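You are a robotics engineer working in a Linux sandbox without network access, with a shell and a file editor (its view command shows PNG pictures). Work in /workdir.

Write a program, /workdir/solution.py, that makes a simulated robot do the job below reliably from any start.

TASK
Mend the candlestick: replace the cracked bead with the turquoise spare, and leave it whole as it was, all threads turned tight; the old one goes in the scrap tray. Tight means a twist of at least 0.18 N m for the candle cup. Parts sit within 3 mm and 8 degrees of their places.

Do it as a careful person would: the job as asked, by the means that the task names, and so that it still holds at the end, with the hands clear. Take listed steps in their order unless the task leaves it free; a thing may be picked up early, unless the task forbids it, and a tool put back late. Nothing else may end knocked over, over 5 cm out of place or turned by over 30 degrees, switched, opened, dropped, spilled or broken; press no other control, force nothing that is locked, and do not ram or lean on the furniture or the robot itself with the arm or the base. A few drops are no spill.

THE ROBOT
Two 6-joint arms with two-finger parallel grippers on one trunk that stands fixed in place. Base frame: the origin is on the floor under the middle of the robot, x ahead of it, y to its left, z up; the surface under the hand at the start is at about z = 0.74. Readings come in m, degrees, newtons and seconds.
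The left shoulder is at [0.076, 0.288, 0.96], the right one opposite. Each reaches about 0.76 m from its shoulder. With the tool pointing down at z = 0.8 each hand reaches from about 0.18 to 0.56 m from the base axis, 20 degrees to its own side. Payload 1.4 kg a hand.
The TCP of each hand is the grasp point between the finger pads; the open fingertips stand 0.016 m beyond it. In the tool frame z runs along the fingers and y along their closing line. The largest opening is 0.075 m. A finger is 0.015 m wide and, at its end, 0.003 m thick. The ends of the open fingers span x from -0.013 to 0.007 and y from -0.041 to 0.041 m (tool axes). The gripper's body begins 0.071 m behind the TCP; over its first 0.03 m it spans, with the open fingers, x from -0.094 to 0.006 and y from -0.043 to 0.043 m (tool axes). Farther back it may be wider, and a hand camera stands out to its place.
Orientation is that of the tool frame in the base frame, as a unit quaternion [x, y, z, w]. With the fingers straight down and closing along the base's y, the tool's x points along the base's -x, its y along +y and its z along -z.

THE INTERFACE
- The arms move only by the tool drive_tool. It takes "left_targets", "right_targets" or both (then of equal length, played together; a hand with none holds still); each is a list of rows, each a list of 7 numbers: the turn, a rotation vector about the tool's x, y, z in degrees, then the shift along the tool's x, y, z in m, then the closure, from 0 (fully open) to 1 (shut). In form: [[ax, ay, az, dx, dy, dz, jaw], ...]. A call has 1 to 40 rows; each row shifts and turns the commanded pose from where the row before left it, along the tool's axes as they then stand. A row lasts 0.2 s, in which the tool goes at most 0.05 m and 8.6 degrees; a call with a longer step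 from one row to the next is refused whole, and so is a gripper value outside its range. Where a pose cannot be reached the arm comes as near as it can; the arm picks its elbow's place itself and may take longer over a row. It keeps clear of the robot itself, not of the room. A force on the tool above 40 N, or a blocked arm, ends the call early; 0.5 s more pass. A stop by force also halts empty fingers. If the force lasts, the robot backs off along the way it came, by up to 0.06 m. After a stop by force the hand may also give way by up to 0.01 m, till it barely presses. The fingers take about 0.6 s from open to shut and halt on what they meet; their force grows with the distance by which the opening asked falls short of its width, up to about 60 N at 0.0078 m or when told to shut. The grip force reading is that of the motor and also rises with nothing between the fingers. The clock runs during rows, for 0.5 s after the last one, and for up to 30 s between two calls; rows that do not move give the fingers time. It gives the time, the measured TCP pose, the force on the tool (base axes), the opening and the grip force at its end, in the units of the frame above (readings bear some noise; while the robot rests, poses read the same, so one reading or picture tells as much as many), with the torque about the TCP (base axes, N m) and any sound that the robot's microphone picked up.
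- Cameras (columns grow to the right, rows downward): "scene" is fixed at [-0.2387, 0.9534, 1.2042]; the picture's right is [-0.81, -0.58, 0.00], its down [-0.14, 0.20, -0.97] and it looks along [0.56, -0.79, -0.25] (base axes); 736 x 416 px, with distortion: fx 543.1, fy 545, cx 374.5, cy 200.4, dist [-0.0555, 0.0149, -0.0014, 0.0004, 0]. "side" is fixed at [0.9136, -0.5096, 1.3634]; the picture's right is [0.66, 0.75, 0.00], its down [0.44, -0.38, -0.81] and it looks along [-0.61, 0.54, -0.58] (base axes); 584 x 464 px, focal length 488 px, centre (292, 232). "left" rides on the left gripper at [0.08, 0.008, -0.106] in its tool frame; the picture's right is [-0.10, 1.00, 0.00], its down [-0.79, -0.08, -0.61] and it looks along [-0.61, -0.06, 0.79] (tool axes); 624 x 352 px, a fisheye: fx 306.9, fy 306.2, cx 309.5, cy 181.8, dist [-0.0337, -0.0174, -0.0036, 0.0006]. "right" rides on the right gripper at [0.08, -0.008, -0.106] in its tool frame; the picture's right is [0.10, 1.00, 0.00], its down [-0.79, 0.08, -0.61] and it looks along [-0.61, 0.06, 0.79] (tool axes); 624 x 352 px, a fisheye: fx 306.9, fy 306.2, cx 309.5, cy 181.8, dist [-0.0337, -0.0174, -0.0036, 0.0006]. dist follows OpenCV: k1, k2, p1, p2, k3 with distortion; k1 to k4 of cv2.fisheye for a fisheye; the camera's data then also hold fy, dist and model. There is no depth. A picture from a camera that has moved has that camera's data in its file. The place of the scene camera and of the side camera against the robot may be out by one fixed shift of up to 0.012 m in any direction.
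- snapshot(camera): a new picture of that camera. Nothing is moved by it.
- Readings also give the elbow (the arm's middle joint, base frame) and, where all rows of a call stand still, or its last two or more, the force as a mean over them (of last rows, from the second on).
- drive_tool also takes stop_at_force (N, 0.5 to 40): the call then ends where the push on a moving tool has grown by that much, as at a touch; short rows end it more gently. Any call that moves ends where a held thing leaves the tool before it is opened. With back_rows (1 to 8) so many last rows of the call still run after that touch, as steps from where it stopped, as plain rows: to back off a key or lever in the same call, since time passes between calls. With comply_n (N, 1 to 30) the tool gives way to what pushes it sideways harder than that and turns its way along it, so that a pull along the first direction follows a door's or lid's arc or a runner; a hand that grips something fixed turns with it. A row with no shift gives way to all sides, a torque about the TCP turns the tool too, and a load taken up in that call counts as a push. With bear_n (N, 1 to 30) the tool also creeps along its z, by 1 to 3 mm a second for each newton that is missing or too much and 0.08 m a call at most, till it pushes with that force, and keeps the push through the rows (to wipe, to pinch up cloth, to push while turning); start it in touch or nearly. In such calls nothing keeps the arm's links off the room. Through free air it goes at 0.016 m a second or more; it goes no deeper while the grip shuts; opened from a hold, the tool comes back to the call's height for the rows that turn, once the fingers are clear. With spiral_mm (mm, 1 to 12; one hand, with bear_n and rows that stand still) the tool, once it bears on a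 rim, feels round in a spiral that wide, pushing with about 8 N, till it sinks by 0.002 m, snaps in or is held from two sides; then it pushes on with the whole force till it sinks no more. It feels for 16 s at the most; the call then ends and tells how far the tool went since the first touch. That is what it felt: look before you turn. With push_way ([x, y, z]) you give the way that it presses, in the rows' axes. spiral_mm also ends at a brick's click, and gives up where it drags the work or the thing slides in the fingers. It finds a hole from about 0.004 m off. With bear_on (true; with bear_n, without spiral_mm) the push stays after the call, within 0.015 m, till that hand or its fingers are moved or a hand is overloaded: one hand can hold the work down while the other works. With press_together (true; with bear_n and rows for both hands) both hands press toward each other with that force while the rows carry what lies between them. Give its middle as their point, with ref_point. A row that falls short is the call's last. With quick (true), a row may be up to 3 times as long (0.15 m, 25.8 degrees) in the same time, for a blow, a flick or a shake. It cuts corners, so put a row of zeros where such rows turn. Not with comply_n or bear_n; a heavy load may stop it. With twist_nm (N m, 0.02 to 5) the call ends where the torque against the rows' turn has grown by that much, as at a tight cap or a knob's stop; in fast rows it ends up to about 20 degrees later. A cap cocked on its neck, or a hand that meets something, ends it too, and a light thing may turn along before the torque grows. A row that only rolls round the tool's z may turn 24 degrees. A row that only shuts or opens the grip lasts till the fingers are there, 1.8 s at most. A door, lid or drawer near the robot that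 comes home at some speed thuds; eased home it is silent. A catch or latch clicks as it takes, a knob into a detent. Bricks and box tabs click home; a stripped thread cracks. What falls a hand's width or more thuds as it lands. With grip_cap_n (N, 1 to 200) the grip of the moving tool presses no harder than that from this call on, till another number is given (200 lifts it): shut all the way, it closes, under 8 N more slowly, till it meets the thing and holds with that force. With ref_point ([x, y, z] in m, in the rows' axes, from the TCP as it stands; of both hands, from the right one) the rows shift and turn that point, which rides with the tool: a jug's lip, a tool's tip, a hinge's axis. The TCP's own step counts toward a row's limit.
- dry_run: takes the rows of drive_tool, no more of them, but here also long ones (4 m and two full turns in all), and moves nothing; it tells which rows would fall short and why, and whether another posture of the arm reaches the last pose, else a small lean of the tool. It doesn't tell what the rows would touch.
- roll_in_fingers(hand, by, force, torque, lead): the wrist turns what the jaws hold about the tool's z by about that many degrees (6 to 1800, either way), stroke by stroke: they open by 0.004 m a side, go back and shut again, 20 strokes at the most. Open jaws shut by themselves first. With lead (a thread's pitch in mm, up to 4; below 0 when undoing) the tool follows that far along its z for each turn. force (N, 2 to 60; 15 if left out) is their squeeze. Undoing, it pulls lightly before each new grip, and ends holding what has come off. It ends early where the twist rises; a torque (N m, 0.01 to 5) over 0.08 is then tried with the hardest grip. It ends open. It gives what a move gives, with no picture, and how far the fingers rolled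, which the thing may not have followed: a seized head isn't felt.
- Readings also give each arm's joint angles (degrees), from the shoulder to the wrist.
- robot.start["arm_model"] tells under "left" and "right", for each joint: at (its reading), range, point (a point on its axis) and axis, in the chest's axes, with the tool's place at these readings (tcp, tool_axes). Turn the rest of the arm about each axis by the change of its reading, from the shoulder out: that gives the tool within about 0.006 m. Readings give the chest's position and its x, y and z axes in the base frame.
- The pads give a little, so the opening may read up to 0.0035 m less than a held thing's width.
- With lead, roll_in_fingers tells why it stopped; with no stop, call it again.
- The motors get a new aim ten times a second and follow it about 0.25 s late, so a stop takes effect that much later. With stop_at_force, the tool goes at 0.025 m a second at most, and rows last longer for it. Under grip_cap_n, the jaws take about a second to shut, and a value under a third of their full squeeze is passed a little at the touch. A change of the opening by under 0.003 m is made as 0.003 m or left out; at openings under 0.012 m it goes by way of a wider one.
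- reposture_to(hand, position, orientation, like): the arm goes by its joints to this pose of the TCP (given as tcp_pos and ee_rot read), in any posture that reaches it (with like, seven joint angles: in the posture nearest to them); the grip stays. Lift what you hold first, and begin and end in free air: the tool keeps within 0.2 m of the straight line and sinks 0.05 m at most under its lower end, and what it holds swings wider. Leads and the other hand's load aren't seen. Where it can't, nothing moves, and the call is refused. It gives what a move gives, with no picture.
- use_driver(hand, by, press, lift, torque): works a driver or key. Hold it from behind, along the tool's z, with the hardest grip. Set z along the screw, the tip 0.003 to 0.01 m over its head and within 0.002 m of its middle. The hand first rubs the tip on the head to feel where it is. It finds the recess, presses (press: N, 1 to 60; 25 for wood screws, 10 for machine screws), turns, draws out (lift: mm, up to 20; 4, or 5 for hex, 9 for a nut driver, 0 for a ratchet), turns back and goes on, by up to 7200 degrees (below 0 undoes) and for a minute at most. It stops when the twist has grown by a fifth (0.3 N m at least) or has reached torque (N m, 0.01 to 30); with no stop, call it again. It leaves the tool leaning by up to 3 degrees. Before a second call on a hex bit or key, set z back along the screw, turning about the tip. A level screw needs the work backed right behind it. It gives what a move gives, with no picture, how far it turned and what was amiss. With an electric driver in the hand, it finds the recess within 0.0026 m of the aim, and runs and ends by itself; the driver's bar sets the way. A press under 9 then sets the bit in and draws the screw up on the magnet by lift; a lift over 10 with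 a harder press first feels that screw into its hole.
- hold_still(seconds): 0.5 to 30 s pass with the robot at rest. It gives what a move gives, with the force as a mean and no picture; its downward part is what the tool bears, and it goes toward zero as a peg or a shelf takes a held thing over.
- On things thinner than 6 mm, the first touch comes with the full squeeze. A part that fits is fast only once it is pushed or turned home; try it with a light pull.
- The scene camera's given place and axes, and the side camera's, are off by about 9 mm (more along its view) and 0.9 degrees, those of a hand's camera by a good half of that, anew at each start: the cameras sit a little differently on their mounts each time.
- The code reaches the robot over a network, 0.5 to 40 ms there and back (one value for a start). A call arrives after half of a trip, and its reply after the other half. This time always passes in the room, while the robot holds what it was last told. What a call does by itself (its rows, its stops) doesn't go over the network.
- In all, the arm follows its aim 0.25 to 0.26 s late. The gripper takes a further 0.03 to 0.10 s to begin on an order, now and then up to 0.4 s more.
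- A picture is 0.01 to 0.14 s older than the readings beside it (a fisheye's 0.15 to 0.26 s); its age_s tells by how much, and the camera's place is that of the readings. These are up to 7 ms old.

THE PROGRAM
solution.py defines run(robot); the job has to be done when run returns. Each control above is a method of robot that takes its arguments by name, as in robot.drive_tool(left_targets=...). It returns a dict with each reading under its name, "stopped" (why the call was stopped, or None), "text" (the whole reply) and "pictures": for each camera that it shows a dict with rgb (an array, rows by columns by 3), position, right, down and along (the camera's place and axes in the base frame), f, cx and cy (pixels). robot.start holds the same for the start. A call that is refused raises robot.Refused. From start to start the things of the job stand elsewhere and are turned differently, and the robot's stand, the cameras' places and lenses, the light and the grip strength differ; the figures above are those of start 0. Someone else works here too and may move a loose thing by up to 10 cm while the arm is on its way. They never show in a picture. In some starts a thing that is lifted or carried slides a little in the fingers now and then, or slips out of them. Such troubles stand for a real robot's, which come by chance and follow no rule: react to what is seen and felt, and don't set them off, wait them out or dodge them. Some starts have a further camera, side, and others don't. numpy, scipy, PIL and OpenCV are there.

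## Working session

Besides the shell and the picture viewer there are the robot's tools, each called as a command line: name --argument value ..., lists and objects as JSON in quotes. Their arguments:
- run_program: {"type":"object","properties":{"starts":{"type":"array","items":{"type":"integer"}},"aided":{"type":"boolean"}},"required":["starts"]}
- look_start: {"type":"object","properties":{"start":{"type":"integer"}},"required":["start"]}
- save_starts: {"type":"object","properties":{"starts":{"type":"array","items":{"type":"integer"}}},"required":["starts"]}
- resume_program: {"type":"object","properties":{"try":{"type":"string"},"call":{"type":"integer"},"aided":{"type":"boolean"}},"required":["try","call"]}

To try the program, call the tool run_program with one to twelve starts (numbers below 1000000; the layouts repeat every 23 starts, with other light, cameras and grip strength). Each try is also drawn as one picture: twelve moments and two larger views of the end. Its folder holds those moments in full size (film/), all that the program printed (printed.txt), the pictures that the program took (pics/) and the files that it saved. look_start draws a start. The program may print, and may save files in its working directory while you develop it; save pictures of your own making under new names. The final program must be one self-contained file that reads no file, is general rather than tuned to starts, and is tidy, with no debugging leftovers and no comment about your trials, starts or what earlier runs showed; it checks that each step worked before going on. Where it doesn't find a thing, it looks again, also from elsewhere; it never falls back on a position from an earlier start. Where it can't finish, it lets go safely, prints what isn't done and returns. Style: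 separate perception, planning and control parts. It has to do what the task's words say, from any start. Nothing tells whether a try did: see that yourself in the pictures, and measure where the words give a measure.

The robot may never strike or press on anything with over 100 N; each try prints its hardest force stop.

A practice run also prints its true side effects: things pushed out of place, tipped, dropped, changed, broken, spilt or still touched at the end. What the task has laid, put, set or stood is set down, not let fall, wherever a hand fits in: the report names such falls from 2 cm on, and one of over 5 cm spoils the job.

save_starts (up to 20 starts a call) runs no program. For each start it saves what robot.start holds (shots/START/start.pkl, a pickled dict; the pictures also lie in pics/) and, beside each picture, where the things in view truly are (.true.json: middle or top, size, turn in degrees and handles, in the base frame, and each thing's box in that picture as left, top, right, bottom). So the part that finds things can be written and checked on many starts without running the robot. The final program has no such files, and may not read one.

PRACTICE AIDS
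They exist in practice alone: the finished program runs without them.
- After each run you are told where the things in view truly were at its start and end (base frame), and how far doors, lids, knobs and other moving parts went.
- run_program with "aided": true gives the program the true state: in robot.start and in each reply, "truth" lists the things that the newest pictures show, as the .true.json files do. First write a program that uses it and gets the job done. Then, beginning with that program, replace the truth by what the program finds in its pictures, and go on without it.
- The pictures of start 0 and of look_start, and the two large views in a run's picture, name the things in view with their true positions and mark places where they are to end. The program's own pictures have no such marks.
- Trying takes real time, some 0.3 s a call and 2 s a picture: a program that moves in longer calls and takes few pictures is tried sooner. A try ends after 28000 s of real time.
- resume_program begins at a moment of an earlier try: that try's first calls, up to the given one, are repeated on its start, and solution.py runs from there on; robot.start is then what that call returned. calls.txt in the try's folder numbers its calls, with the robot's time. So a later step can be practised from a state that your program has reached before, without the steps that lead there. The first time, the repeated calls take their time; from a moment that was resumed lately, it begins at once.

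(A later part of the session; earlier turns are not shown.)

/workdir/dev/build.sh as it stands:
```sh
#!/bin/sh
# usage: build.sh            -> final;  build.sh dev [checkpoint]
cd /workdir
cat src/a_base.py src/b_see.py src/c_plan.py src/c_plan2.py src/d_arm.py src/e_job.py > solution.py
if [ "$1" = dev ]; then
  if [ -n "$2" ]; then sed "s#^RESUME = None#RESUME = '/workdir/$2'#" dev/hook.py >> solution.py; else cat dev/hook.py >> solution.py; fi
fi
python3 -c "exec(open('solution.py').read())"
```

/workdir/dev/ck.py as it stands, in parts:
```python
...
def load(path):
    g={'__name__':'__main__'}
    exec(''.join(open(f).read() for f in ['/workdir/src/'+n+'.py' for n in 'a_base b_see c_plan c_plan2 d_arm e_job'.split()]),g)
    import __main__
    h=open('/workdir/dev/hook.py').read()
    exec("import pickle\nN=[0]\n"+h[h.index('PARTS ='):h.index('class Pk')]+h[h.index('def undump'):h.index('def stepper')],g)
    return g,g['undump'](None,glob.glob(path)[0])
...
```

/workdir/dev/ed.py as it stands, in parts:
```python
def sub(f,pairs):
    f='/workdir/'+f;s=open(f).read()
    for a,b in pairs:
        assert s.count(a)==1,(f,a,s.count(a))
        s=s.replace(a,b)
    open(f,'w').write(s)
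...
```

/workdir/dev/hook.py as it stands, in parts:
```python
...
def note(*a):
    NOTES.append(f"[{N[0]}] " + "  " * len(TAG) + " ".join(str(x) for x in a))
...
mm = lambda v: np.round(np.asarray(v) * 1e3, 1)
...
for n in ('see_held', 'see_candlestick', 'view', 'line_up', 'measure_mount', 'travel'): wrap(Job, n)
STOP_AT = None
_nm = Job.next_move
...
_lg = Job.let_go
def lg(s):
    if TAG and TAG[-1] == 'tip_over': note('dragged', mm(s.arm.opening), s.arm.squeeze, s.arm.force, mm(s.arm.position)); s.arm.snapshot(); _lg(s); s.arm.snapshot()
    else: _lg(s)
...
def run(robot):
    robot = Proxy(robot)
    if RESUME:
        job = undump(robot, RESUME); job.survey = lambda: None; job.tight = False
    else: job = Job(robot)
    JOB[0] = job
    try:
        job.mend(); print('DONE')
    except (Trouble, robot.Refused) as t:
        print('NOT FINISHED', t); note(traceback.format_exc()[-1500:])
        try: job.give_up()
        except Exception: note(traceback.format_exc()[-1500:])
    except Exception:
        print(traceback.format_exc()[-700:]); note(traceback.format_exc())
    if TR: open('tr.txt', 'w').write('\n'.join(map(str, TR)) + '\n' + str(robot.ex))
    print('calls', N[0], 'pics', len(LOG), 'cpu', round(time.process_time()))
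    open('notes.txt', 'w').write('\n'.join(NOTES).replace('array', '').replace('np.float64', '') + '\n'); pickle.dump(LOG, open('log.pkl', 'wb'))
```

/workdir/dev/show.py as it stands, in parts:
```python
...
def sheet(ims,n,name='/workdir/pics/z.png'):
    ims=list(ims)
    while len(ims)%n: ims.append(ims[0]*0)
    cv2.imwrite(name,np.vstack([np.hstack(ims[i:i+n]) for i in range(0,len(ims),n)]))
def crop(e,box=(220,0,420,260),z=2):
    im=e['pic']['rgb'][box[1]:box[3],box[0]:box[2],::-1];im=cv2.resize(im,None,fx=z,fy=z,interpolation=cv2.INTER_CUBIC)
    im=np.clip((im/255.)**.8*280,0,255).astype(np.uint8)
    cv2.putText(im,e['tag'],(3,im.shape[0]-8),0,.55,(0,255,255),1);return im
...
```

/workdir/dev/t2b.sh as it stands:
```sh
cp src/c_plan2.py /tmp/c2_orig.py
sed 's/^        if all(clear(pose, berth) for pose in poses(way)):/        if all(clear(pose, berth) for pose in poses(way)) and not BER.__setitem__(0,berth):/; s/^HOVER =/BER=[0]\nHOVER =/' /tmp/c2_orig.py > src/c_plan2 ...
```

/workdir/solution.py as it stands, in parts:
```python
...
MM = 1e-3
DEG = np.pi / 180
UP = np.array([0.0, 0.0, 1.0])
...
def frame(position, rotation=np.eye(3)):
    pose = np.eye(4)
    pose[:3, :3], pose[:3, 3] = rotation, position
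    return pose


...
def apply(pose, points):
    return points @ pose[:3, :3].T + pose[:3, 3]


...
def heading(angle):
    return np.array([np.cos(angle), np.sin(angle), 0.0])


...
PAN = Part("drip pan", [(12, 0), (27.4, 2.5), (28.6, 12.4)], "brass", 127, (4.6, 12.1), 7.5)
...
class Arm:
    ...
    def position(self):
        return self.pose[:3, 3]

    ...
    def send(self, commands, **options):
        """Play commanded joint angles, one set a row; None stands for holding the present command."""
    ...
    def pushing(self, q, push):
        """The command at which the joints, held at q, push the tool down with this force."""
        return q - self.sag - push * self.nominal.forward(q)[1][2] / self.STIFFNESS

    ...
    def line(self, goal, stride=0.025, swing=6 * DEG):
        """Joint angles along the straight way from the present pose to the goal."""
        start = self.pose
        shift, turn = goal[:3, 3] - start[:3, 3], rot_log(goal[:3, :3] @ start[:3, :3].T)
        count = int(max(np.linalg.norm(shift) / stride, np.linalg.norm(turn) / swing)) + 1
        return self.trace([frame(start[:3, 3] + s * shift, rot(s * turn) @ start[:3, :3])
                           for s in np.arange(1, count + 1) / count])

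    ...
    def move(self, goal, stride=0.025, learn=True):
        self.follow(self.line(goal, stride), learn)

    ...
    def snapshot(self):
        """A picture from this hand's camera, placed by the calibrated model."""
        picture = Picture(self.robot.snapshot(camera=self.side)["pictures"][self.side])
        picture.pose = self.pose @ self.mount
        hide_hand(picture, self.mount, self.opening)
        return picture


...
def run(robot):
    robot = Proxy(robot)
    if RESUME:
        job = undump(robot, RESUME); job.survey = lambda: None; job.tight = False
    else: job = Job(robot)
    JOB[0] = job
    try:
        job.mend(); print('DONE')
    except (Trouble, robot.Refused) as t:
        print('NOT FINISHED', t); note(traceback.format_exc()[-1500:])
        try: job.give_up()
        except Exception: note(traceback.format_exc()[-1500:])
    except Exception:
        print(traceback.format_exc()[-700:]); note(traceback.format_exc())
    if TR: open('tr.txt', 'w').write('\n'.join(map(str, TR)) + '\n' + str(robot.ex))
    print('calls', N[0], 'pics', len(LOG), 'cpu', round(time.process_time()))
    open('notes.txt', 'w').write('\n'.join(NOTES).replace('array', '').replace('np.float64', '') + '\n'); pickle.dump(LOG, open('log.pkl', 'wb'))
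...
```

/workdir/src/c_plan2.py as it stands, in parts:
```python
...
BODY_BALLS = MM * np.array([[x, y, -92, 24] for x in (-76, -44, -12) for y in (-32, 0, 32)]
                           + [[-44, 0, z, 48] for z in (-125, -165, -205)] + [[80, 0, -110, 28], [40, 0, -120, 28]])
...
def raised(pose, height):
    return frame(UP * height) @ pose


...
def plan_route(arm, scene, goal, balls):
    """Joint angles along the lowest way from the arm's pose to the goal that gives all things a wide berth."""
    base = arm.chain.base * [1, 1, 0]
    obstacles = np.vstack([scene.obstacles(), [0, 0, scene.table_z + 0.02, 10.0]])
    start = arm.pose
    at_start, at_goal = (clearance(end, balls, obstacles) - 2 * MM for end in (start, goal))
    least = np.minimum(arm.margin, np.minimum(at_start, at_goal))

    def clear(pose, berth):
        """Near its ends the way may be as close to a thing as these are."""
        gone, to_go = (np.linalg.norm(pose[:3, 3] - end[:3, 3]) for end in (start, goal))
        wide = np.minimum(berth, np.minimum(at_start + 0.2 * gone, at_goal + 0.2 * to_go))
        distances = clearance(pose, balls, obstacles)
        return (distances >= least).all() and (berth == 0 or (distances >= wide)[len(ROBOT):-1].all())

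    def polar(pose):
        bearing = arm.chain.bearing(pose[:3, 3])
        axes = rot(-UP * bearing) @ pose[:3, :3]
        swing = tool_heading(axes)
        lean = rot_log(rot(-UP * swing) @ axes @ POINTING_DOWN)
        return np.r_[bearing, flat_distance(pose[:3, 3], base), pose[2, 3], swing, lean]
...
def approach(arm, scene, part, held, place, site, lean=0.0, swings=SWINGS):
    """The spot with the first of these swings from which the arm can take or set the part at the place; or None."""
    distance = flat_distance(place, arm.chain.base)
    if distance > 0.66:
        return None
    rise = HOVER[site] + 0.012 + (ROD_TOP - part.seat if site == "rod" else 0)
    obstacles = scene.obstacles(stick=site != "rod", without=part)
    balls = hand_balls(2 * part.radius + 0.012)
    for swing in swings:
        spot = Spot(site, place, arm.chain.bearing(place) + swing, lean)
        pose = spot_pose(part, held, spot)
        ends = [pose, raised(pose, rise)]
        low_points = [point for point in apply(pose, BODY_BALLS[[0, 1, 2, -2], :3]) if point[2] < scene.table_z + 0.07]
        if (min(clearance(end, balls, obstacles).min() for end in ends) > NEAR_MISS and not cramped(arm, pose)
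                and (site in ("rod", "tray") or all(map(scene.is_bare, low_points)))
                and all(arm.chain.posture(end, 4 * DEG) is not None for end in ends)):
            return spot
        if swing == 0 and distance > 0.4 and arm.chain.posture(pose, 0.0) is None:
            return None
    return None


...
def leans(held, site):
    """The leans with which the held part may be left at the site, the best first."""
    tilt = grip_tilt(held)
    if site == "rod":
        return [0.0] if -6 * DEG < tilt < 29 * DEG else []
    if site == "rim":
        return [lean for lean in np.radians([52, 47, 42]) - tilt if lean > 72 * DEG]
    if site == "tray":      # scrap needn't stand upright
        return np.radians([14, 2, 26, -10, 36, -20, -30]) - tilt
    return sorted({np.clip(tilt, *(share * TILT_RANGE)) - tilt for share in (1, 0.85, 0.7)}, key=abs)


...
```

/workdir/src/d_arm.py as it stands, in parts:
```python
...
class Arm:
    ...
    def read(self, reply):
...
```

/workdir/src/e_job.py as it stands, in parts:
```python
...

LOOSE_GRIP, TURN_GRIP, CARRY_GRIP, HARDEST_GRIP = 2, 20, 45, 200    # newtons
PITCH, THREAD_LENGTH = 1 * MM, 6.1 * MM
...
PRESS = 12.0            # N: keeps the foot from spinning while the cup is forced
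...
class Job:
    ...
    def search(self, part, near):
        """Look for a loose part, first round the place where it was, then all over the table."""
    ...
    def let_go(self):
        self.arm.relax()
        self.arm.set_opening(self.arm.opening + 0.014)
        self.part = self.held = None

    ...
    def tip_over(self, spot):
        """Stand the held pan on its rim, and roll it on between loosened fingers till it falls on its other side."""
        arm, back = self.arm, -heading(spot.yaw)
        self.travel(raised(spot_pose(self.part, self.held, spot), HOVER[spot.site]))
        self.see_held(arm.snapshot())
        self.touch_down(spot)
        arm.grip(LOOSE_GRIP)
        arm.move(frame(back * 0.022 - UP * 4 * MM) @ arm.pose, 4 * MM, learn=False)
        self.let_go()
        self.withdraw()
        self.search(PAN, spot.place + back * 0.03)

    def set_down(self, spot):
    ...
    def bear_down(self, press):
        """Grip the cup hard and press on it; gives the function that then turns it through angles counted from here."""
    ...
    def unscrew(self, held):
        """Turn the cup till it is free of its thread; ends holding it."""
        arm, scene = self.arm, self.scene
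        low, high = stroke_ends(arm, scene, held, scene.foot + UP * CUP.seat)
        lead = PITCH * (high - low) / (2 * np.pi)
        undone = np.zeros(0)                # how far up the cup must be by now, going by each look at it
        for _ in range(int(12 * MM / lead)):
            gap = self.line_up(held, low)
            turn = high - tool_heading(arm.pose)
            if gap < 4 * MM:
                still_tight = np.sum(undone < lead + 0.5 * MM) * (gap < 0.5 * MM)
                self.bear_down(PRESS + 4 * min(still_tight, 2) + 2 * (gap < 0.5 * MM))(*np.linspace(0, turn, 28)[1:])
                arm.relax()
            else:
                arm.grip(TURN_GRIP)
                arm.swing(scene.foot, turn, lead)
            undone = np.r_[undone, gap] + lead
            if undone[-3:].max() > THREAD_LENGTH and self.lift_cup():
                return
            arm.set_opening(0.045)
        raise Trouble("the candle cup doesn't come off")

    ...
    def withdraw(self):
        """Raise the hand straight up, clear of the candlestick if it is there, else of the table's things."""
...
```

resume_program --try "033_start188" --call 403

```text
start 188: the program ran to its end; ended at 810 s after 40 calls; force stops 0; side effects: cracked bead was dropped, not set down; picture: runs/037_start188/film.png
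truly, at the start (base frame, m): candlestick foot middle [0.473, -0.21, 0.814], turned 98.0 degrees; brass spacer middle [0.473, -0.21, 0.78], turned 98.0 degrees; lapis globe middle [0.473, -0.21, 0.804], turned 98.0 degrees; turquoise spare middle [0.369, -0.408, 0.759], turned 94.0 degrees; howlite rondelle middle [0.473, -0.21, 0.86], turned 98.0 degrees; drip pan middle [0.473, -0.21, 0.873], turned 98.0 degrees; candle cup middle [0.473, -0.21, 0.896], turned 98.0 degrees; cracked bead middle [0.473, -0.21, 0.838], turned 98.0 degrees; scrap tray top [0.278, -0.016, 0.744], turned -123.0 degrees; polishing cloth middle [0.48, 0.35, 0.758], its own corners [[0.532, 0.426, 0.741], [0.481, 0.433, 0.748], [0.457, 0.256, 0.741], [0.563, 0.336, 0.753]], 29% lying open; malachite spare middle [0.373, -0.472, 0.756], turned 94.0 degrees; spares dish middle [0.373, -0.468, 0.746], turned -86.0 degrees; scrap tray middle [0.278, -0.016, 0.755], turned -123.0 degrees; amethyst spare middle [0.378, -0.532, 0.756], turned 94.0 degrees; candlestick leaflet middle [0.647, -0.235, 0.873], turned -90.0 degrees
truly, at the end (base frame, m): candlestick foot middle [0.473, -0.21, 0.814], turned 98.0 degrees; brass spacer middle [0.473, -0.21, 0.78], turned 98.0 degrees; lapis globe middle [0.473, -0.21, 0.804], turned 98.0 degrees; turquoise spare middle [0.473, -0.21, 0.838], turned -133.0 degrees; howlite rondelle middle [0.474, -0.21, 0.86], turned 97.0 degrees; drip pan middle [0.315, -0.132, 0.746], turned -160.0 degrees; candle cup middle [0.215, -0.503, 0.754], turned -38.0 degrees; cracked bead middle [0.253, 0.008, 0.762], turned 81.0 degrees; scrap tray top [0.277, -0.013, 0.744], turned -122.0 degrees; scrap tray middle [0.277, -0.013, 0.755], turned -122.0 degrees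; polishing cloth middle [0.48, 0.35, 0.758], its own corners [[0.532, 0.426, 0.741], [0.481, 0.433, 0.748], [0.457, 0.256, 0.741], [0.563, 0.336, 0.753]], 29% lying open; spares dish middle [0.373, -0.468, 0.746], turned -86.0 degrees; malachite spare middle [0.373, -0.472, 0.756], turned 94.0 degrees; candlestick leaflet middle [0.647, -0.235, 0.873], turned -90.0 degrees; amethyst spare middle [0.378, -0.532, 0.756], turned 94.0 degrees
Setback: the drip pan lies upside down.
0 3 [-0.8  0.6 -0.4] 54.3 5.4 [-0.8 -0.4  1.1]
8 3 [-4.8 -3.1 -0.6] 54.3 4.8 [ 2.2  1.6 -1.2]
16 5 [-15.9  -9.8  -4.1] 54.0 4.0 [0.5 0.5 2.7]
24 5 [-32.3 -21.3 -13.7] 54.0 4.1 [0.6 0.1 1.1]
32 7 [-43.7 -29.1 -20.1] 53.2 3.8 [1.1 0.  1.2]
40 7 [-51.3 -34.4 -20.2] 53.2 4.1 [1.3 1.1 1.4]
Traceback (most recent call last):
  File "solution.py", line 2175, in run
    job.mend(); print('DONE')
    ~~~~~~~~^^
  File "solution.py", line 1366, in mend
    self.transfer(part, site)
    ~~~~~~~~~~~~~^^^^^^^^^^^^
  File "solution.py", line 2097, in g
    try: return f(s, *a)
                ~^^^^^^^
  File "solution.py", line 1667, in transfer
    self.tip_over(leaving)
    ~~~~~~~~~~~~~^^^^^^^^^
  File "solution.py", line 2198, in tip_over
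    raise SystemError('stop')
SystemError: stop

calls 443 pics 13 cpu 2
```

```bash
cd /workdir && cat > /tmp/a.py <<'E'
from dev.show import *
S=src()
R=Run(S,'037_start188');ims=[]
for e in R.L[-8:]:
    e,p=R.get(e['n']);ims.append(crop(e,(162,40,462,280),1))
sheet(ims,4)
E
python3 /tmp/a.py
```

```text
(no output)
```

View /workdir/pics/z.png

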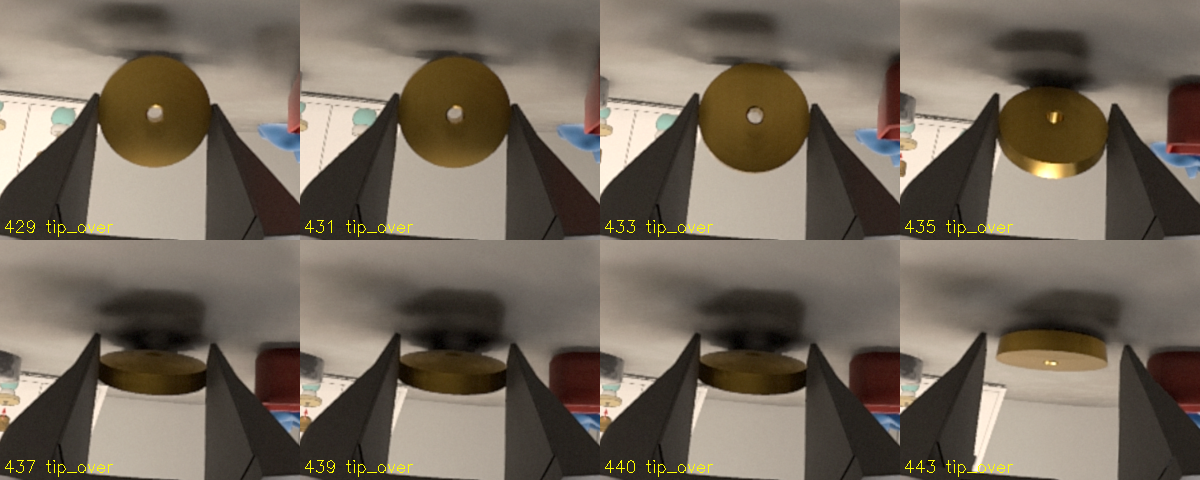

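```bash
cd /workdir && cat > /tmp/e.py <<'E'
import sys; sys.path.insert(0,'/workdir/dev')
from ed import *
sub('src/e_job.py',[
('''        arm.move(frame(back * 0.022 - UP * 4 * MM) @ arm.pose, 4 * MM, learn=False)
        self.let_go()
        self.withdraw()
        self.search(PAN, spot.place + back * 0.03)
''','''        start = arm.pose
        for way, press in zip(np.linspace(0, 0.04, 11), np.linspace(3.5, 8, 11)):
            arm.send([arm.pushing(arm.line(frame(back * way) @ start)[-1], press)] * 2)
            if arm.position[2] < start[2, 3] - 8 * MM:
                break
        self.let_go()
        self.withdraw()
        self.search(PAN, spot.place + back * 0.04)
'''),
('= 2, 20, 45, 200 ','= 1, 20, 45, 200 '),
('''                still_tight = np.sum(undone < lead + 0.5 * MM) * (gap < 0.5 * MM)
                self.bear_down(PRESS + 4 * min(still_tight, 2) + 2 * (gap < 0.5 * MM))(*np.linspace(0, turn, 28)[1:])
''','''                extra = 3 * min(len(undone) + 1, 3) if gap < 0.5 * MM else 0     # while the cup may still be tight
                self.bear_down(PRESS + extra)(*np.linspace(0, turn, 28)[1:])
''')])
sub('src/c_plan2.py',[
('np.radians([52, 47, 42]) - tilt if lean > 72 * DEG','np.radians([44, 48, 52]) - tilt if lean > 74 * DEG'),
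('''        ends = [pose, raised(pose, rise)]
        low_points = [point for point in apply(pose, BODY_BALLS[[0, 1, 2, -2], :3]) if point[2] < scene.table_z + 0.07]
''','''        ends = [pose, raised(pose, rise)] + [frame(-0.05 * heading(spot.yaw)) @ pose] * (site == "rim")
        low_points = [point for end in ends for point in apply(end, BODY_BALLS[[0, 1, 2, -2], :3])
                      if point[2] < scene.table_z + 0.07]
''')])
sub('dev/hook.py',[("note('dragged', mm(s.arm.opening), s.arm.squeeze, s.arm.force, mm(s.arm.position)); s.arm.snapshot(); _lg(s); s.arm.snapshot()","note('dragged', mm(s.arm.opening), s.arm.squeeze, s.arm.force, mm(s.arm.position)); s.arm.snapshot(); _lg(s)"),
("print(traceback.format_exc()[-700:]);","print(traceback.format_exc()[-(30 if 'SystemError' in traceback.format_exc() else 700):]);")])
E
python3 /tmp/e.py; cat dev/t2b.sh; cat dev/ck.py; sh dev/build.sh dev runs/035_start210/ck476.pkl && sed -i "s/^STOP_AT = None/STOP_AT = 'cup'/" solution.py
```

```text
cp src/c_plan2.py /tmp/c2_orig.py
sed 's/^        if all(clear(pose, berth) for pose in poses(way)):/        if all(clear(pose, berth) for pose in poses(way)) and not BER.__setitem__(0,berth):/; s/^HOVER =/BER=[0]\nHOVER =/' /tmp/c2_orig.py > src/c_plan2.py; sed "s/hand_balls(.05,part,held))\[-1\]$/hand_balls(.05,part,held))[-1];BER[0]<.04 and o.append(f'<{BER[0]}>')/" dev/t2.py > dev/t2b.py; python3 -m dev.t2b | sed -E 's/\[[-0-9. ]+\]//g; s/:[lr]14 / /g' | cut -c1-200; cp /tmp/c2_orig.py src/c_plan2.py
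from dev.show import *
def load(path):
    g={'__name__':'__main__'}
    exec(''.join(open(f).read() for f in ['/workdir/src/'+n+'.py' for n in 'a_base b_see c_plan c_plan2 d_arm e_job'.split()]),g)
    import __main__
    h=open('/workdir/dev/hook.py').read()
    exec("import pickle\nN=[0]\n"+h[h.index('PARTS ='):h.index('class Pk')]+h[h.index('def undump'):h.index('def stepper')],g)
    return g,g['undump'](None,glob.glob(path)[0])
def draw(S,job,marks=()):
    sc=job.scene;im=cv2.cvtColor(np.clip(sc.bare/.1*255,0,255).astype(np.uint8),cv2.COLOR_GRAY2BGR);im[sc.bare>=.05,0]=0
    im=cv2.resize(im,None,fx=3,fy=3,interpolation=cv2.INTER_NEAREST)
    px=lambda p:(int((p[1]+.7)*600),int((p[0]-.1)*600))
    for o in sc.obstacles()[1:]: cv2.circle(im,px(o),int(o[3]*600),(255,0,0),1)
    for p,c in marks: cv2.circle(im,px(p),3,c,-1)
    return im[::-1,::-1].copy()
```

resume_program --try "035_start210" --call 476

```text
start 210: the program ran to its end; ended at 1007 s after 69 calls; force stops 0; side effects: none; picture: runs/038_start210/film.png
truly, at the start (base frame, m): candlestick foot middle [0.427, -0.096, 0.814], turned 98.0 degrees; brass spacer middle [0.427, -0.096, 0.78], turned 98.0 degrees; lapis globe middle [0.427, -0.096, 0.804], turned 98.0 degrees; turquoise spare middle [0.432, -0.262, 0.759], turned 79.0 degrees; howlite rondelle middle [0.427, -0.096, 0.86], turned 98.0 degrees; drip pan middle [0.427, -0.096, 0.873], turned 98.0 degrees; candle cup middle [0.427, -0.096, 0.896], turned 98.0 degrees; cracked bead middle [0.427, -0.096, 0.838], turned 98.0 degrees; scrap tray top [0.403, 0.199, 0.744], turned -121.0 degrees; scrap tray middle [0.403, 0.199, 0.755], turned -121.0 degrees; malachite spare middle [0.42, -0.325, 0.756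], turned 79.0 degrees; spares dish middle [0.42, -0.321, 0.746], turned -101.0 degrees; amethyst spare middle [0.408, -0.384, 0.756], turned 79.0 degrees; polishing cloth middle [0.53, 0.5, 0.758], its own corners [[0.582, 0.576, 0.741], [0.531, 0.583, 0.748], [0.507, 0.406, 0.741], [0.613, 0.486, 0.753]], 29% lying open
truly, at the end (base frame, m): candlestick foot middle [0.426, -0.098, 0.814], turned 101.0 degrees; brass spacer middle [0.426, -0.098, 0.78], turned 101.0 degrees; lapis globe middle [0.426, -0.098, 0.804], turned 101.0 degrees; turquoise spare middle [0.426, -0.099, 0.838], turned 103.0 degrees; howlite rondelle middle [0.426, -0.098, 0.86], turned 100.0 degrees; drip pan middle [0.427, -0.098, 0.873], turned -25.0 degrees; candle cup middle [0.345, 0.011, 0.757], turned 130.0 degrees; cracked bead middle [0.399, 0.181, 0.759], turned 127.0 degrees; scrap tray top [0.404, 0.198, 0.744], turned -120.0 degrees; malachite spare middle [0.42, -0.325, 0.756], turned 79.0 degrees; candlestick leaflet middle [0.683, -0.009, 0.873], turned -97.0 degrees; spares dish middle [0.42, -0.321, 0.746], turned -101.0 degrees; amethyst spare middle [0.408, -0.384, 0.756], turned 79.0 degrees; scrap tray middle [0.404, 0.198, 0.755], turned -120.0 degrees; polishing cloth middle [0.53, 0.5, 0.758], its own corners [[0.582, 0.576, 0.741], [0.531, 0.583, 0.748], [0.507, 0.406, 0.741], [0.613, 0.486, 0.753]], 29% lying open
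Setback: the drip pan lies upside down.
^^^^^^^^^^^
SystemError: stop

calls 545 pics 18 cpu 6
```

```bash
cd /workdir && grep -v "fit_held\|miss ->" runs/038_start210/notes.txt | cut -c1-150 | head -30; cat > /tmp/f.py <<'E'
from dev.ck import *
import time,itertools
# offline: can an upturned pan be planned for from many places?
for name in ['035_start207','035_start209','035_start211','035_start213','035_start215','035_start218']:
    N=open(f'/workdir/runs/{name}/notes.txt').read()
    import re
    n=re.findall(r'\[(\d+)\] ===== transfer drip pan rod',N)[0]
    S,job=load(f'/workdir/runs/{name}/ck{n}.pkl');sc=job.scene;U=S['UPTURNED_PAN']
    sc.loose.pop(S['PAN']);out=[];t=time.time()
    rng=np.random.default_rng(0)
    while len(out)<8:
        p=np.r_[sc.foot[:2]+rng.uniform(-.2,.2,2),sc.table_z]
        if not .22<p[0]<.58 or sc.bare.flat[np.argmin(S['flat_distance'](S['CELLS'],p))]<.03 or min(S['flat_distance'](p,v) for v in [sc.foot+0*p,*sc.loose.values()])<.08: continue
        sc.loose[U]=p;steps=''
        try:
            for k in range(3):
                pl=S['plan_transfer'](job.arms,sc,U,'rim');steps+=pl.arm.side[0]+pl.leaving.site[0]
                if pl.leaving.site=='rim': steps+=str(round(np.degrees(S['grip_tilt'](pl.held))));break
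                sc.loose[U]=pl.leaving.place
        except S['Trouble'] as e: steps+='X'+str(np.round(p[:2],2))+str(e)[:8]
        out.append(steps)
    print(name,out,round(time.time()-t),'s')
E
python3 /tmp/f.py
```

```text
[476] ===== transfer drip pan rod cpu 1
[476]   plan_transfer -> ('right', 'tilt', 14, 'yaw', 53, 'leans', 0, 0, 'rod', ([396.9, -96. , 881.1]))
[477]   plan_transfer -> ('right', 'tilt', 14, 'yaw', 53, 'leans', 0, 0, 'rod', ([396.9, -96. , 881.1]))
[477]   pick_up 
[480]     is_upturned -> True
[480]   pick_up RAISED Moved the drip pan lies upside down
[480] ===== transfer upturned drip pan rim cpu 2
[480]   plan_transfer -> ('left', 'tilt', -24, 'yaw', 39, 'leans', 0, 76, 'rim', ([380. ,  60. , 754.1]))
[481]   plan_transfer -> ('left', 'tilt', -24, 'yaw', 39, 'leans', 0, 76, 'rim', ([380. ,  60. , 754.1]))
[481]   pick_up 
[494]     take -> ((54.0), ([-0.8, -1.7,  2.9]))
[496]   tip_over 
[501]     grip 1 54.6 5.9 [0.3 0.9 1. ] [314.1  88.  789.7]
[509]     dragged 54.0 0.0 [ 0.8 -1.6 -0.6] [282.  120.2 772.4]
[510]     let_go (([-105.5,  202.1,    7.9]), ([ 0.8, -1.6, -0.6]))
[513]     search drip pan
[516]       examine [281.5 111.7 754.4]
[522]       examine -> (([282.2, 111.7, 754.8]), ([  0.,   0., 100.]))
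[522]     search -> [282.2 111.7 754.8]
[522] ===== transfer drip pan rod cpu 4
[522]   plan_transfer -> ('right', 'tilt', 14, 'yaw', 62, 'leans', 0, 0, 'rod', ([396.9, -96. , 881.1]))
[523]   plan_transfer -> ('right', 'tilt', 14, 'yaw', 62, 'leans', 0, 0, 'rod', ([396.9, -96. , 881.1]))
[523]   pick_up 
[527]     is_upturned -> False
[529]     is_upturned -> False
[532]     take -> ((54.0), ([ 0. ,  0.4, -0. ]))
[534]   put_on 
[540]     thread -> True
[541]     let_go (([ -0.7,  -0.5, 128.9]), ([-0.6, -0.5,  1. ]))
[545]     see_gap -> ((1.4), ([397.6, -95.2]))
035_start207 ['rtlr-24', 'ltlr-24', 'rtlr-24', 'rtlr-24', 'ltlr-24', 'ltlr-24', 'ltlr-24', 'rtlr-24'] 14 s
035_start209 ['rtrr-24', 'rtrr-24', 'ltrr-24', 'ltrr-24', 'ltrr-24', 'rtrr-24', 'rtrr-24', 'lr-24'] 17 s
035_start211 ['rtrr-24', 'rtrr-24', 'rtrr-24', 'rtrr-24', 'rr-24', 'rtrr-24', 'rtrr-24', 'rtrr-24'] 10 s
035_start213 ['rtrr-24', 'ltrr-24', 'X[ 0.54 -0.1 ]no arm c', 'ltrr-24', 'ltrr-24', 'rtrr-24', 'rtrr-24', 'rtrr-24'] 13 s
035_start215 ['rtrr-24', 'rtrr-24', 'rtrr-24', 'rr-24', 'rr-24', 'rtrr-24', 'rr-24', 'rtrr-24'] 13 s
035_start218 ['ltrr-24', 'rr-24', 'rr-24', 'rtrr-24', 'rr-24', 'rr-24', 'rr-24', 'rtrr-24'] 7 s
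```

```bash
cd /workdir && sh dev/build.sh dev runs/033_start185/ck495.pkl && sed -i "s/^STOP_AT = None/STOP_AT = 'cup'/" solution.py
```

```text
(no output)
```

resume_program --try "033_start185" --call 495

```text
start 185: the program ran to its end; ended at 1065 s after 127 calls; force stops 0; side effects: none; picture: runs/039_start185/film.png
truly, at the start (base frame, m): candlestick foot middle [0.501, -0.128, 0.814], turned 61.0 degrees; brass spacer middle [0.501, -0.128, 0.78], turned 61.0 degrees; lapis globe middle [0.501, -0.128, 0.804], turned 61.0 degrees; turquoise spare middle [0.416, -0.306, 0.759], turned 85.0 degrees; howlite rondelle middle [0.501, -0.128, 0.86], turned 61.0 degrees; drip pan middle [0.501, -0.128, 0.873], turned 61.0 degrees; candle cup middle [0.501, -0.128, 0.896], turned 61.0 degrees; cracked bead middle [0.501, -0.128, 0.838], turned 61.0 degrees; scrap tray top [0.348, 0.113, 0.744], turned -113.0 degrees; scrap tray middle [0.348, 0.113, 0.755], turned -113.0 degrees; polishing cloth middle [0.53, 0.45, 0.758], its own corners [[0.582, 0.526, 0.741], [0.531, 0.533, 0.748], [0.507, 0.356, 0.741], [0.613, 0.436, 0.753]], 29% lying open; malachite spare middle [0.411, -0.369, 0.756], turned 85.0 degrees; spares dish middle [0.411, -0.365, 0.746], turned -95.0 degrees; amethyst spare middle [0.406, -0.429, 0.756], turned 85.0 degrees
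truly, at the end (base frame, m): candlestick foot middle [0.498, -0.13, 0.814], turned 68.0 degrees; brass spacer middle [0.498, -0.13, 0.78], turned 68.0 degrees; lapis globe middle [0.498, -0.131, 0.804], turned 67.0 degrees; turquoise spare middle [0.497, -0.131, 0.838], turned -38.0 degrees; howlite rondelle middle [0.498, -0.13, 0.86], turned 69.0 degrees; drip pan middle [0.498, -0.131, 0.873], turned -15.0 degrees; candle cup middle [0.371, -0.175, 0.754], turned 56.0 degrees; cracked bead middle [0.346, 0.11, 0.759], turned 61.0 degrees; scrap tray top [0.348, 0.113, 0.744], turned -113.0 degrees; candlestick leaflet middle [0.703, -0.123, 0.873], turned -87.0 degrees; spares dish middle [0.413, -0.358, 0.746], turned -96.0 degrees; malachite spare middle [0.418, -0.372, 0.756], turned 116.0 degrees; scrap tray middle [0.348, 0.113, 0.755], turned -113.0 degrees; amethyst spare middle [0.416, -0.433, 0.756], turned 88.0 degrees; polishing cloth middle [0.53, 0.45, 0.758], its own corners [[0.582, 0.526, 0.741], [0.531, 0.533, 0.748], [0.507, 0.356, 0.741], [0.613, 0.436, 0.753]], 29% lying open
Setback: the drip pan lies upside down.
Setback: stopped in row 2 (right hand): the held thing left the tool; the commanded pose is now the measured one.
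^^^^^^^^^^^
SystemError: stop

calls 622 pics 37 cpu 17
```

```bash
cd /workdir && grep -v "fit_held\|miss ->\|calibrate ->" runs/039_start185/notes.txt | cut -c1-130 | grep "=====\|RAISED\|grip\|dragged\|upturned ->\|see_gap\|!!" | head -30; sh dev/build.sh dev runs/033_start188/ck266.pkl && sed -i "s/^STOP_AT = None/STOP_AT = 'spare'/; s/job.survey = lambda: None;/job.survey = lambda: (job.failures.update([(CRACKED, 'tray')]), job.recover(CRACKED));/" solution.py
```

```text
[495] ===== transfer drip pan rod cpu 1
[524]     is_upturned -> True
[524]   pick_up RAISED Moved the drip pan lies upside down
[524] ===== transfer upturned drip pan rim cpu 6
[547] ===== transfer upturned drip pan rim cpu 11
[569]     grip 1 54.4 6.1 [ 1.1  1.1 -2.3] [335.8 -68.9 779.7]
[579]     !! stopped in row 2 (right hand): the held thing left the tool; the commanded pose is now the measured one []
[579]   tip_over RAISED Stopped stopped in row 2 (right hand): the held thing left the tool; the commanded pose is now the measure
[579] ===== recover upturned drip pan cpu 13
[592] ===== transfer drip pan rod cpu 14
[595]     is_upturned -> False
[597]     is_upturned -> False
[622]     see_gap -> ((0.4), ([ 513.4, -134.8]))
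```

resume_program --try "033_start188" --call 266

```text
start 188: the program ran to its end; ended at 615 s after 41 calls; force stops 0; side effects: cracked bead was dropped, not set down; picture: runs/040_start188/film.png
truly, at the start (base frame, m): candlestick foot middle [0.473, -0.21, 0.814], turned 98.0 degrees; brass spacer middle [0.473, -0.21, 0.78], turned 98.0 degrees; lapis globe middle [0.473, -0.21, 0.804], turned 98.0 degrees; turquoise spare middle [0.369, -0.408, 0.759], turned 94.0 degrees; howlite rondelle middle [0.473, -0.21, 0.86], turned 98.0 degrees; drip pan middle [0.473, -0.21, 0.873], turned 98.0 degrees; candle cup middle [0.473, -0.21, 0.896], turned 98.0 degrees; cracked bead middle [0.473, -0.21, 0.838], turned 98.0 degrees; scrap tray top [0.278, -0.016, 0.744], turned -123.0 degrees; polishing cloth middle [0.48, 0.35, 0.758], its own corners [[0.532, 0.426, 0.741], [0.481, 0.433, 0.748], [0.457, 0.256, 0.741], [0.563, 0.336, 0.753]], 29% lying open; malachite spare middle [0.373, -0.472, 0.756], turned 94.0 degrees; spares dish middle [0.373, -0.468, 0.746], turned -86.0 degrees; scrap tray middle [0.278, -0.016, 0.755], turned -123.0 degrees; amethyst spare middle [0.378, -0.532, 0.756], turned 94.0 degrees; candlestick leaflet middle [0.647, -0.235, 0.873], turned -90.0 degrees
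truly, at the end (base frame, m): 
Setback: no arm can take the cracked bead.
^^^^^^^^^^^
SystemError: stop

calls 307 pics 17 cpu 6
```

```bash
cd /workdir && cat runs/03[0125]*/printed.txt | grep Setback | sed -E 's/[0-9]+//g; s/\((left|right) hand\)//' | sort | uniq -c | sort -rn | cut -c1-150; grep -l "wasn't as expected\|has been moved\|tray wasn't\|something lies" runs/03[0125]*/printed.txt; grep -h -B3 -A3 "wasn't as expected\|has been moved" runs/03[015]*/notes.txt | cut -c1-140 | head -40
```

```text
     19 Setback: the tray is a little way off.
     14 Setback: stopped in row  : the force on the tool passed its limit at  N (the readings are from after the stop); the commanded pose is now the 
     12 Setback: stopped in row  : the held thing left the tool; the commanded pose is now the measured one.
      9 Setback: the candlestick wasn't in its place.
      7 Setback: something lies where the part was to go.
      6 Setback: the cracked bead can't be brought to the tray.
      6 Setback: test drop of cup.
      3 Setback: there is no place for the rondelle.
      3 Setback: the rondelle doesn't show in the fingers.
      3 Setback: the left arm can't reach [. .  .].
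      3 Setback: the drip pan wasn't in its place.
      3 Setback: the drip pan can't be brought to the table.
      3 Setback: the candle cup can't be found.
      3 Setback: test drop of spare.
      3 Setback: test drop of bead.
      3 Setback: no arm can take the drip pan.
      2 Setback: the candle cup doesn't show on the rod.
      2 Setback: the candle cup doesn't show in the fingers.
      2 Setback: stopped in row  : the arm was blocked (hand on something outside); the commanded pose is now the measured one.
      1 Setback: there is no clear way for the right arm.
      1 Setback: the turquoise spare wasn't as expected.
      1 Setback: the turquoise spare is a little way off.
      1 Setback: the drip pan isn't on its seat.
      1 Setback: the cracked bead wasn't as expected.
      1 Setback: the candlestick has been moved.
      1 Setback: the candle cup won't go onto the rod.
      1 Setback: the candle cup isn't on its seat.
      1 Setback: the candle cup doesn't stand where it was set down.
      1 Setback: a pose is out of reach.
runs/030_start143/printed.txt
runs/030_start153/printed.txt
runs/032_start184/printed.txt
runs/032_start200/printed.txt
[251]       fit_held -> ((0.85), ([-0.1,  0.4,  0.9]), 0)
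[251]   put_on 
[253]           fit_held -> ((0.61), ([ 0.5, -0.1, -0.7]), 0)
[253]         see_candlestick RAISED Moved the candlestick has been moved
[253] ===== transfer turquoise spare rod cpu 16
[253]   put_on 
[255]           fit_held -> ((0.65), ([ 0.2, -0. , -0.2]), 0)
```

```bash
cd /workdir && ls && ls src dev runs | head -100 && wc -l src/*.py && cat dev/build.sh && cat dev/t2b.sh
```

```text
a1.py
a10.py
a11.py
a2.py
a3.py
a4.py
a5.py
a6.py
a7.py
a8.py
a9.py
dev
lst.py
pics
runs
shots
solution.py
src
start0
dev:
build.sh
cal0.py
ck.py
e1.py
e2.py
e3.py
e3b.py
e4.py
ed.py
edges.pkl
hook.py
lay.py
lib0.py
obs10.pkl
obs44.pkl
obs8.pkl
plot.py
show.py
t1.py
t2.py
t2b.py
t2b.sh
t3.py
t4.py
t5.py
t6.py
t7.py
t8.py
t9.py
tw.py
v1.py
v2.py
v3.py
v4.py
v5.py
v6.py
vis0.py
wb.py

runs:
003_start3
004_start10
004_start44
004_start8
005_start10
005_start8
006_start10
007_start10
008_start10
009_start10
010_start10
011_start10
012_start10
013_start10
014_start10
015_start10
016_start10
017_start10
018_start10
019_start10
020_start10
021_start10
022_start10
023_start100
023_start102
023_start92
024_start100
025_start100
026_start100
027_start100
028_start100
029_start115
029_start116
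029_start117
029_start118
030_start139
030_start142
030_start143
030_start144
030_start150
030_start151
030_start152
030_start153
030_start155
030_start157
030_start158
030_start160
031_start153
031_start161
031_start163
031_start164
031_start169
031_start170
031_start172
031_start174
031_start177
031_start179
031_start180
031_start183
   156 src/a_base.py
   479 src/b_see.py
   117 src/c_plan.py
   331 src/c_plan2.py
   221 src/d_arm.py
   718 src/e_job.py
  2022 total
#!/bin/sh
# usage: build.sh            -> final;  build.sh dev [checkpoint]
cd /workdir
cat src/a_base.py src/b_see.py src/c_plan.py src/c_plan2.py src/d_arm.py src/e_job.py > solution.py
if [ "$1" = dev ]; then
  if [ -n "$2" ]; then sed "s#^RESUME = None#RESUME = '/workdir/$2'#" dev/hook.py >> solution.py; else cat dev/hook.py >> solution.py; fi
fi
python3 -c "exec(open('solution.py').read())"
cp src/c_plan2.py /tmp/c2_orig.py
sed 's/^        if all(clear(pose, berth) for pose in poses(way)):/        if all(clear(pose, berth) for pose in poses(way)) and not BER.__setitem__(0,berth):/; s/^HOVER =/BER=[0]\nHOVER =/' /tmp/c2_orig.py > src/c_plan2.py; sed "s/hand_balls(.05,part,held))\[-1\]$/hand_balls(.05,part,held))[-1];BER[0]<.04 and o.append(f'<{BER[0]}>')/" dev/t2.py > dev/t2b.py; python3 -m dev.t2b | sed -E 's/\[[-0-9. ]+\]//g; s/:[lr]14 / /g' | cut -c1-200; cp /tmp/c2_orig.py src/c_plan2.py
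```

```bash
cd /workdir && sh dev/t2b.sh 2>&1 | tail -30; sh dev/build.sh; cat src/a_base.py
```

```text
0 l 7 7  cup pan ron bea spa spa ron pan cup 2s
1 r 7 7  cup pan:r14[0, 15] ron bea spa ron pan cup 2s
2 r 7 7  <0> cup:r14[0, 15] <0> pan:r14[0, -15] ron bea:r14L12 spa ron pan <0> <0> cup:r14[15, 0] 3s
3 r 7 7  cup pan ron bea:r14L12 spa ron pan cup 2s
4 r 7 7  cup pan ron:r14[0, -15] bea spa ron:r14[-15, 0] pan cup 1s
5 r 7 7  cup:r14[0, 15] pan ron bea:r14L12 spa ron pan cup:r14[15, 0] 2s
6 r 7 7  cup pan ron bea bea spa ron pan cup 6s
7 r 7 7  cup pan:r14[0, 15] ron bea:r14L22 spa ron pan cup 3s
8 r 7 7  cup pan:r14[0, -15] ron:r14[0, 15] bea spa ron:r14[15, 0] pan cup 2s
9 r 7 7  cup pan ron bea bea spa ron pan cup 3s
10 r 7 7  cup:r14[0, 15] pan ron bea:r14L22 spa ron pan cup:r14[15, 0] 3s
11 r 7 7  cup <0.025> pan:r14[0, 15] <0.025> ron <0.025> bea spa <0.025> ron pan cup 2s
12 r 7 7  cup pan ron bea spa ron pan cup 1s
13 l 7 7  cup pan ron bea:l14[0, 80]L-24 <0.025> <0.025> spa:l18 ron pan cup 3s
14 r 7 7  cup pan ron bea spa ron pan cup 1s
15 r 7 7  cup pan ron bea bea:l14L12 spa ron pan cup 5s
16 l 7 7  cup pan ron:l14[0, -15] bea spa spa ron:l14[-15, 0] pan cup 2s
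17 r 7 7  cup pan ron bea:r14L22 spa ron pan cup 2s
18 r 7 7  cup <0.025> pan <0.025> ron bea spa ron <0.025> <0.025> pan cup 2s
19 r 7 7  cup pan:r14[0, 15] ron bea:r14L22 spa ron pan cup 2s
20 r 7 7  cup pan ron bea bea:l14L12 spa ron pan cup 3s
21 r 7 7  cup pan ron bea spa ron pan cup 1s
22 r 7 7  cup pan:r14[0, -15] ron bea:r14L22 spa ron pan cup 2s
"""Mend the candlestick: swap its cracked bead for the turquoise spare.

The file has four parts: the shapes of the things, perception (contour fits in the
pictures), planning (arm model, calibration, clearance) and control (arm moves and the job).
Lengths are in metres and angles in radians unless a name or comment says otherwise.
"""
import itertools
import re
from collections import Counter, namedtuple

import cv2
import numpy as np
from scipy.spatial.transform import Rotation

MM = 1e-3
DEG = np.pi / 180
UP = np.array([0.0, 0.0, 1.0])
TABLE_Z = 0.74          # rough height of the table; calibration refines it
MAX_OPENING = 0.075


class Trouble(Exception):
    """A step could not be done."""


def rot(vector):
    return cv2.Rodrigues(np.asarray(vector, float))[0]


def rot_log(matrix):
    return Rotation.from_matrix(matrix).as_rotvec()


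def frame(position, rotation=np.eye(3)):
    pose = np.eye(4)
    pose[:3, :3], pose[:3, 3] = rotation, position
    return pose


def inverse(pose):
    return frame(-pose[:3, :3].T @ pose[:3, 3], pose[:3, :3].T)


def apply(pose, points):
    return points @ pose[:3, :3].T + pose[:3, 3]


def turn_about(point, vector):
    rotation = rot(vector)
    return frame(point - rotation @ point, rotation)


def unit(vectors):
    return vectors / (np.linalg.norm(vectors, axis=-1, keepdims=True) + 1e-12)


def ramp(value, zero, one):
    return np.clip((value - zero) / (one - zero), 0, 1)


def heading(angle):
    return np.array([np.cos(angle), np.sin(angle), 0.0])


def flat_distance(a, b):
    return np.linalg.norm((np.asarray(a) - b)[..., :2], axis=-1)


def angle_between(a, b):
    return np.arccos(np.clip(unit(a) @ unit(b), -1, 1))


def wrapped(angle):
    return (angle + np.pi) % (2 * np.pi) - np.pi


def upright(axis):
    """The least rotation that takes z to this axis."""
    return rot(unit(np.cross(UP, axis)) * angle_between(UP, axis))


# ======================================================================================
# Shapes
# ======================================================================================

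RING = np.linspace(0, 2 * np.pi, 72, endpoint=False)


def rings(profile):
    """Points of the surface that a profile of (radius, height) pairs sweeps round z."""
    r, z = np.asarray(profile, float).T
    return np.stack([np.outer(r, np.cos(RING)), np.outer(r, np.sin(RING)),
                     np.outer(z, np.ones_like(RING))], -1).reshape(-1, 3)


def barrel(widest, ends, height):
    """The profile of a bead with these diameters at its middle and at its flat ends."""
    s = np.sin(np.linspace(-1, 1, 13)) / np.sin(1)
    return np.c_[np.sqrt(widest ** 2 - (widest ** 2 - ends ** 2) * s ** 2), (s + 1) * height] / 2


class Part:
    """A convex turned part. Its frame lies in the middle of its underside; sizes come in mm."""

    def __init__(self, name, profile, colour, seat, hole=None, waist=None):
        profile = np.array(profile, float) * MM
        self.name, self.colour = name, colour
        self.seat = seat * MM                       # height of its underside in the candlestick
        self.radius, self.height = profile.max(0)
        self.waist = self.height / 2 if waist is None else waist * MM   # where the fingers take it
        self.surface = rings(profile)
        self.hole = None if hole is None else rings([np.array(hole) * MM])
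        self.tumbles = self.height > self.radius    # whether it can come to rest other than flat

    def posed(self, middle, axis):
        return frame(middle, upright(axis)) @ frame(-UP * self.height / 2)

    def footing(self, pose):
        """The point of the floor under its middle when it rests in this pose."""
        return np.r_[apply(pose, UP * self.height / 2)[:2], apply(pose, self.surface)[:, 2].min()]


FOOT = Part("foot", [(49, 0), (50, 1), (50, 20), (48, 22)], "dark", 0)
COLLAR = Part("collar", [(22, 0), (20, 5), (12, 12)], "brass", 22)
SPACER = Part("brass spacer", barrel(28, 25.3, 12), "brass", 34)
GLOBE = Part("lapis globe", barrel(44, 23.8, 37), "blue", 46)
CRACKED = Part("cracked bead", barrel(36.4, 19, 30.2), "teal", 83, (4.7, 30.2))
SPARE = Part("turquoise spare", barrel(36.4, 19, 30.2), "teal", 83, (4.7, 30.2))
RONDELLE = Part("rondelle", barrel(29.4, 24.2, 14.3), "pale", 113, (4.3, 14))
PAN = Part("drip pan", [(12, 0), (27.4, 2.5), (28.6, 12.4)], "brass", 127, (4.6, 12.1), 7.5)
UPTURNED_PAN = Part("upturned drip pan", [(28.6, 0), (27.4, 9.9), (12, 12.4)], "brass", 127, (4.6, 12.4), 7)
CUP = Part("candle cup", [(11.6, 0), (14.2, 2.9), (14.8, 17), (14.8, 30), (14, 33.8)], "brass", 139, (11.5, 33.4), 20)
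STEM = [FOOT, COLLAR, SPACER, GLOBE]
BROKEN = STEM + [CRACKED, RONDELLE, PAN, CUP]
MENDED = STEM + [SPARE, RONDELLE, PAN, CUP]
ROD_TOP = 148 * MM
TRAY_SIZE = np.array([0.12, 0.10, 0.03])
TRAY_FLOOR = 4 * MM     # height of the floors of the tray and of the spares dish


def with_rod(stack):
    """The stacked parts and the piece of the rod that stands out of them."""
    top = stack[-1].seat + stack[-1].height
    if top > ROD_TOP:
        return stack
    length = (ROD_TOP - top) / MM
    return stack + [Part("rod", [(3, 0), (3, length - 1), (2, length)], "brass", top / MM)]


# Outline of one finger as its camera sees it, from the outer heel over the tip to the inner
# heel (tool axes; y counts from the pad).
FINGER = MM * np.array([[7.7, 22.7, -50.6], [7.5, 7.5, -13.6], [7.4, 2.7, 14.1], [6.7, 0, 14.0],
                        [-3.8, 0, 13.9], [-16.5, 0, 0.6], [-38.5, 0, -33.2]])
FINGER_HEEL = MM * np.array([[8, 27, -57], [8, 29, -68], [8, -1, -68], [-60, -1, -68]])
FINGER_REACH = 16 * MM
```

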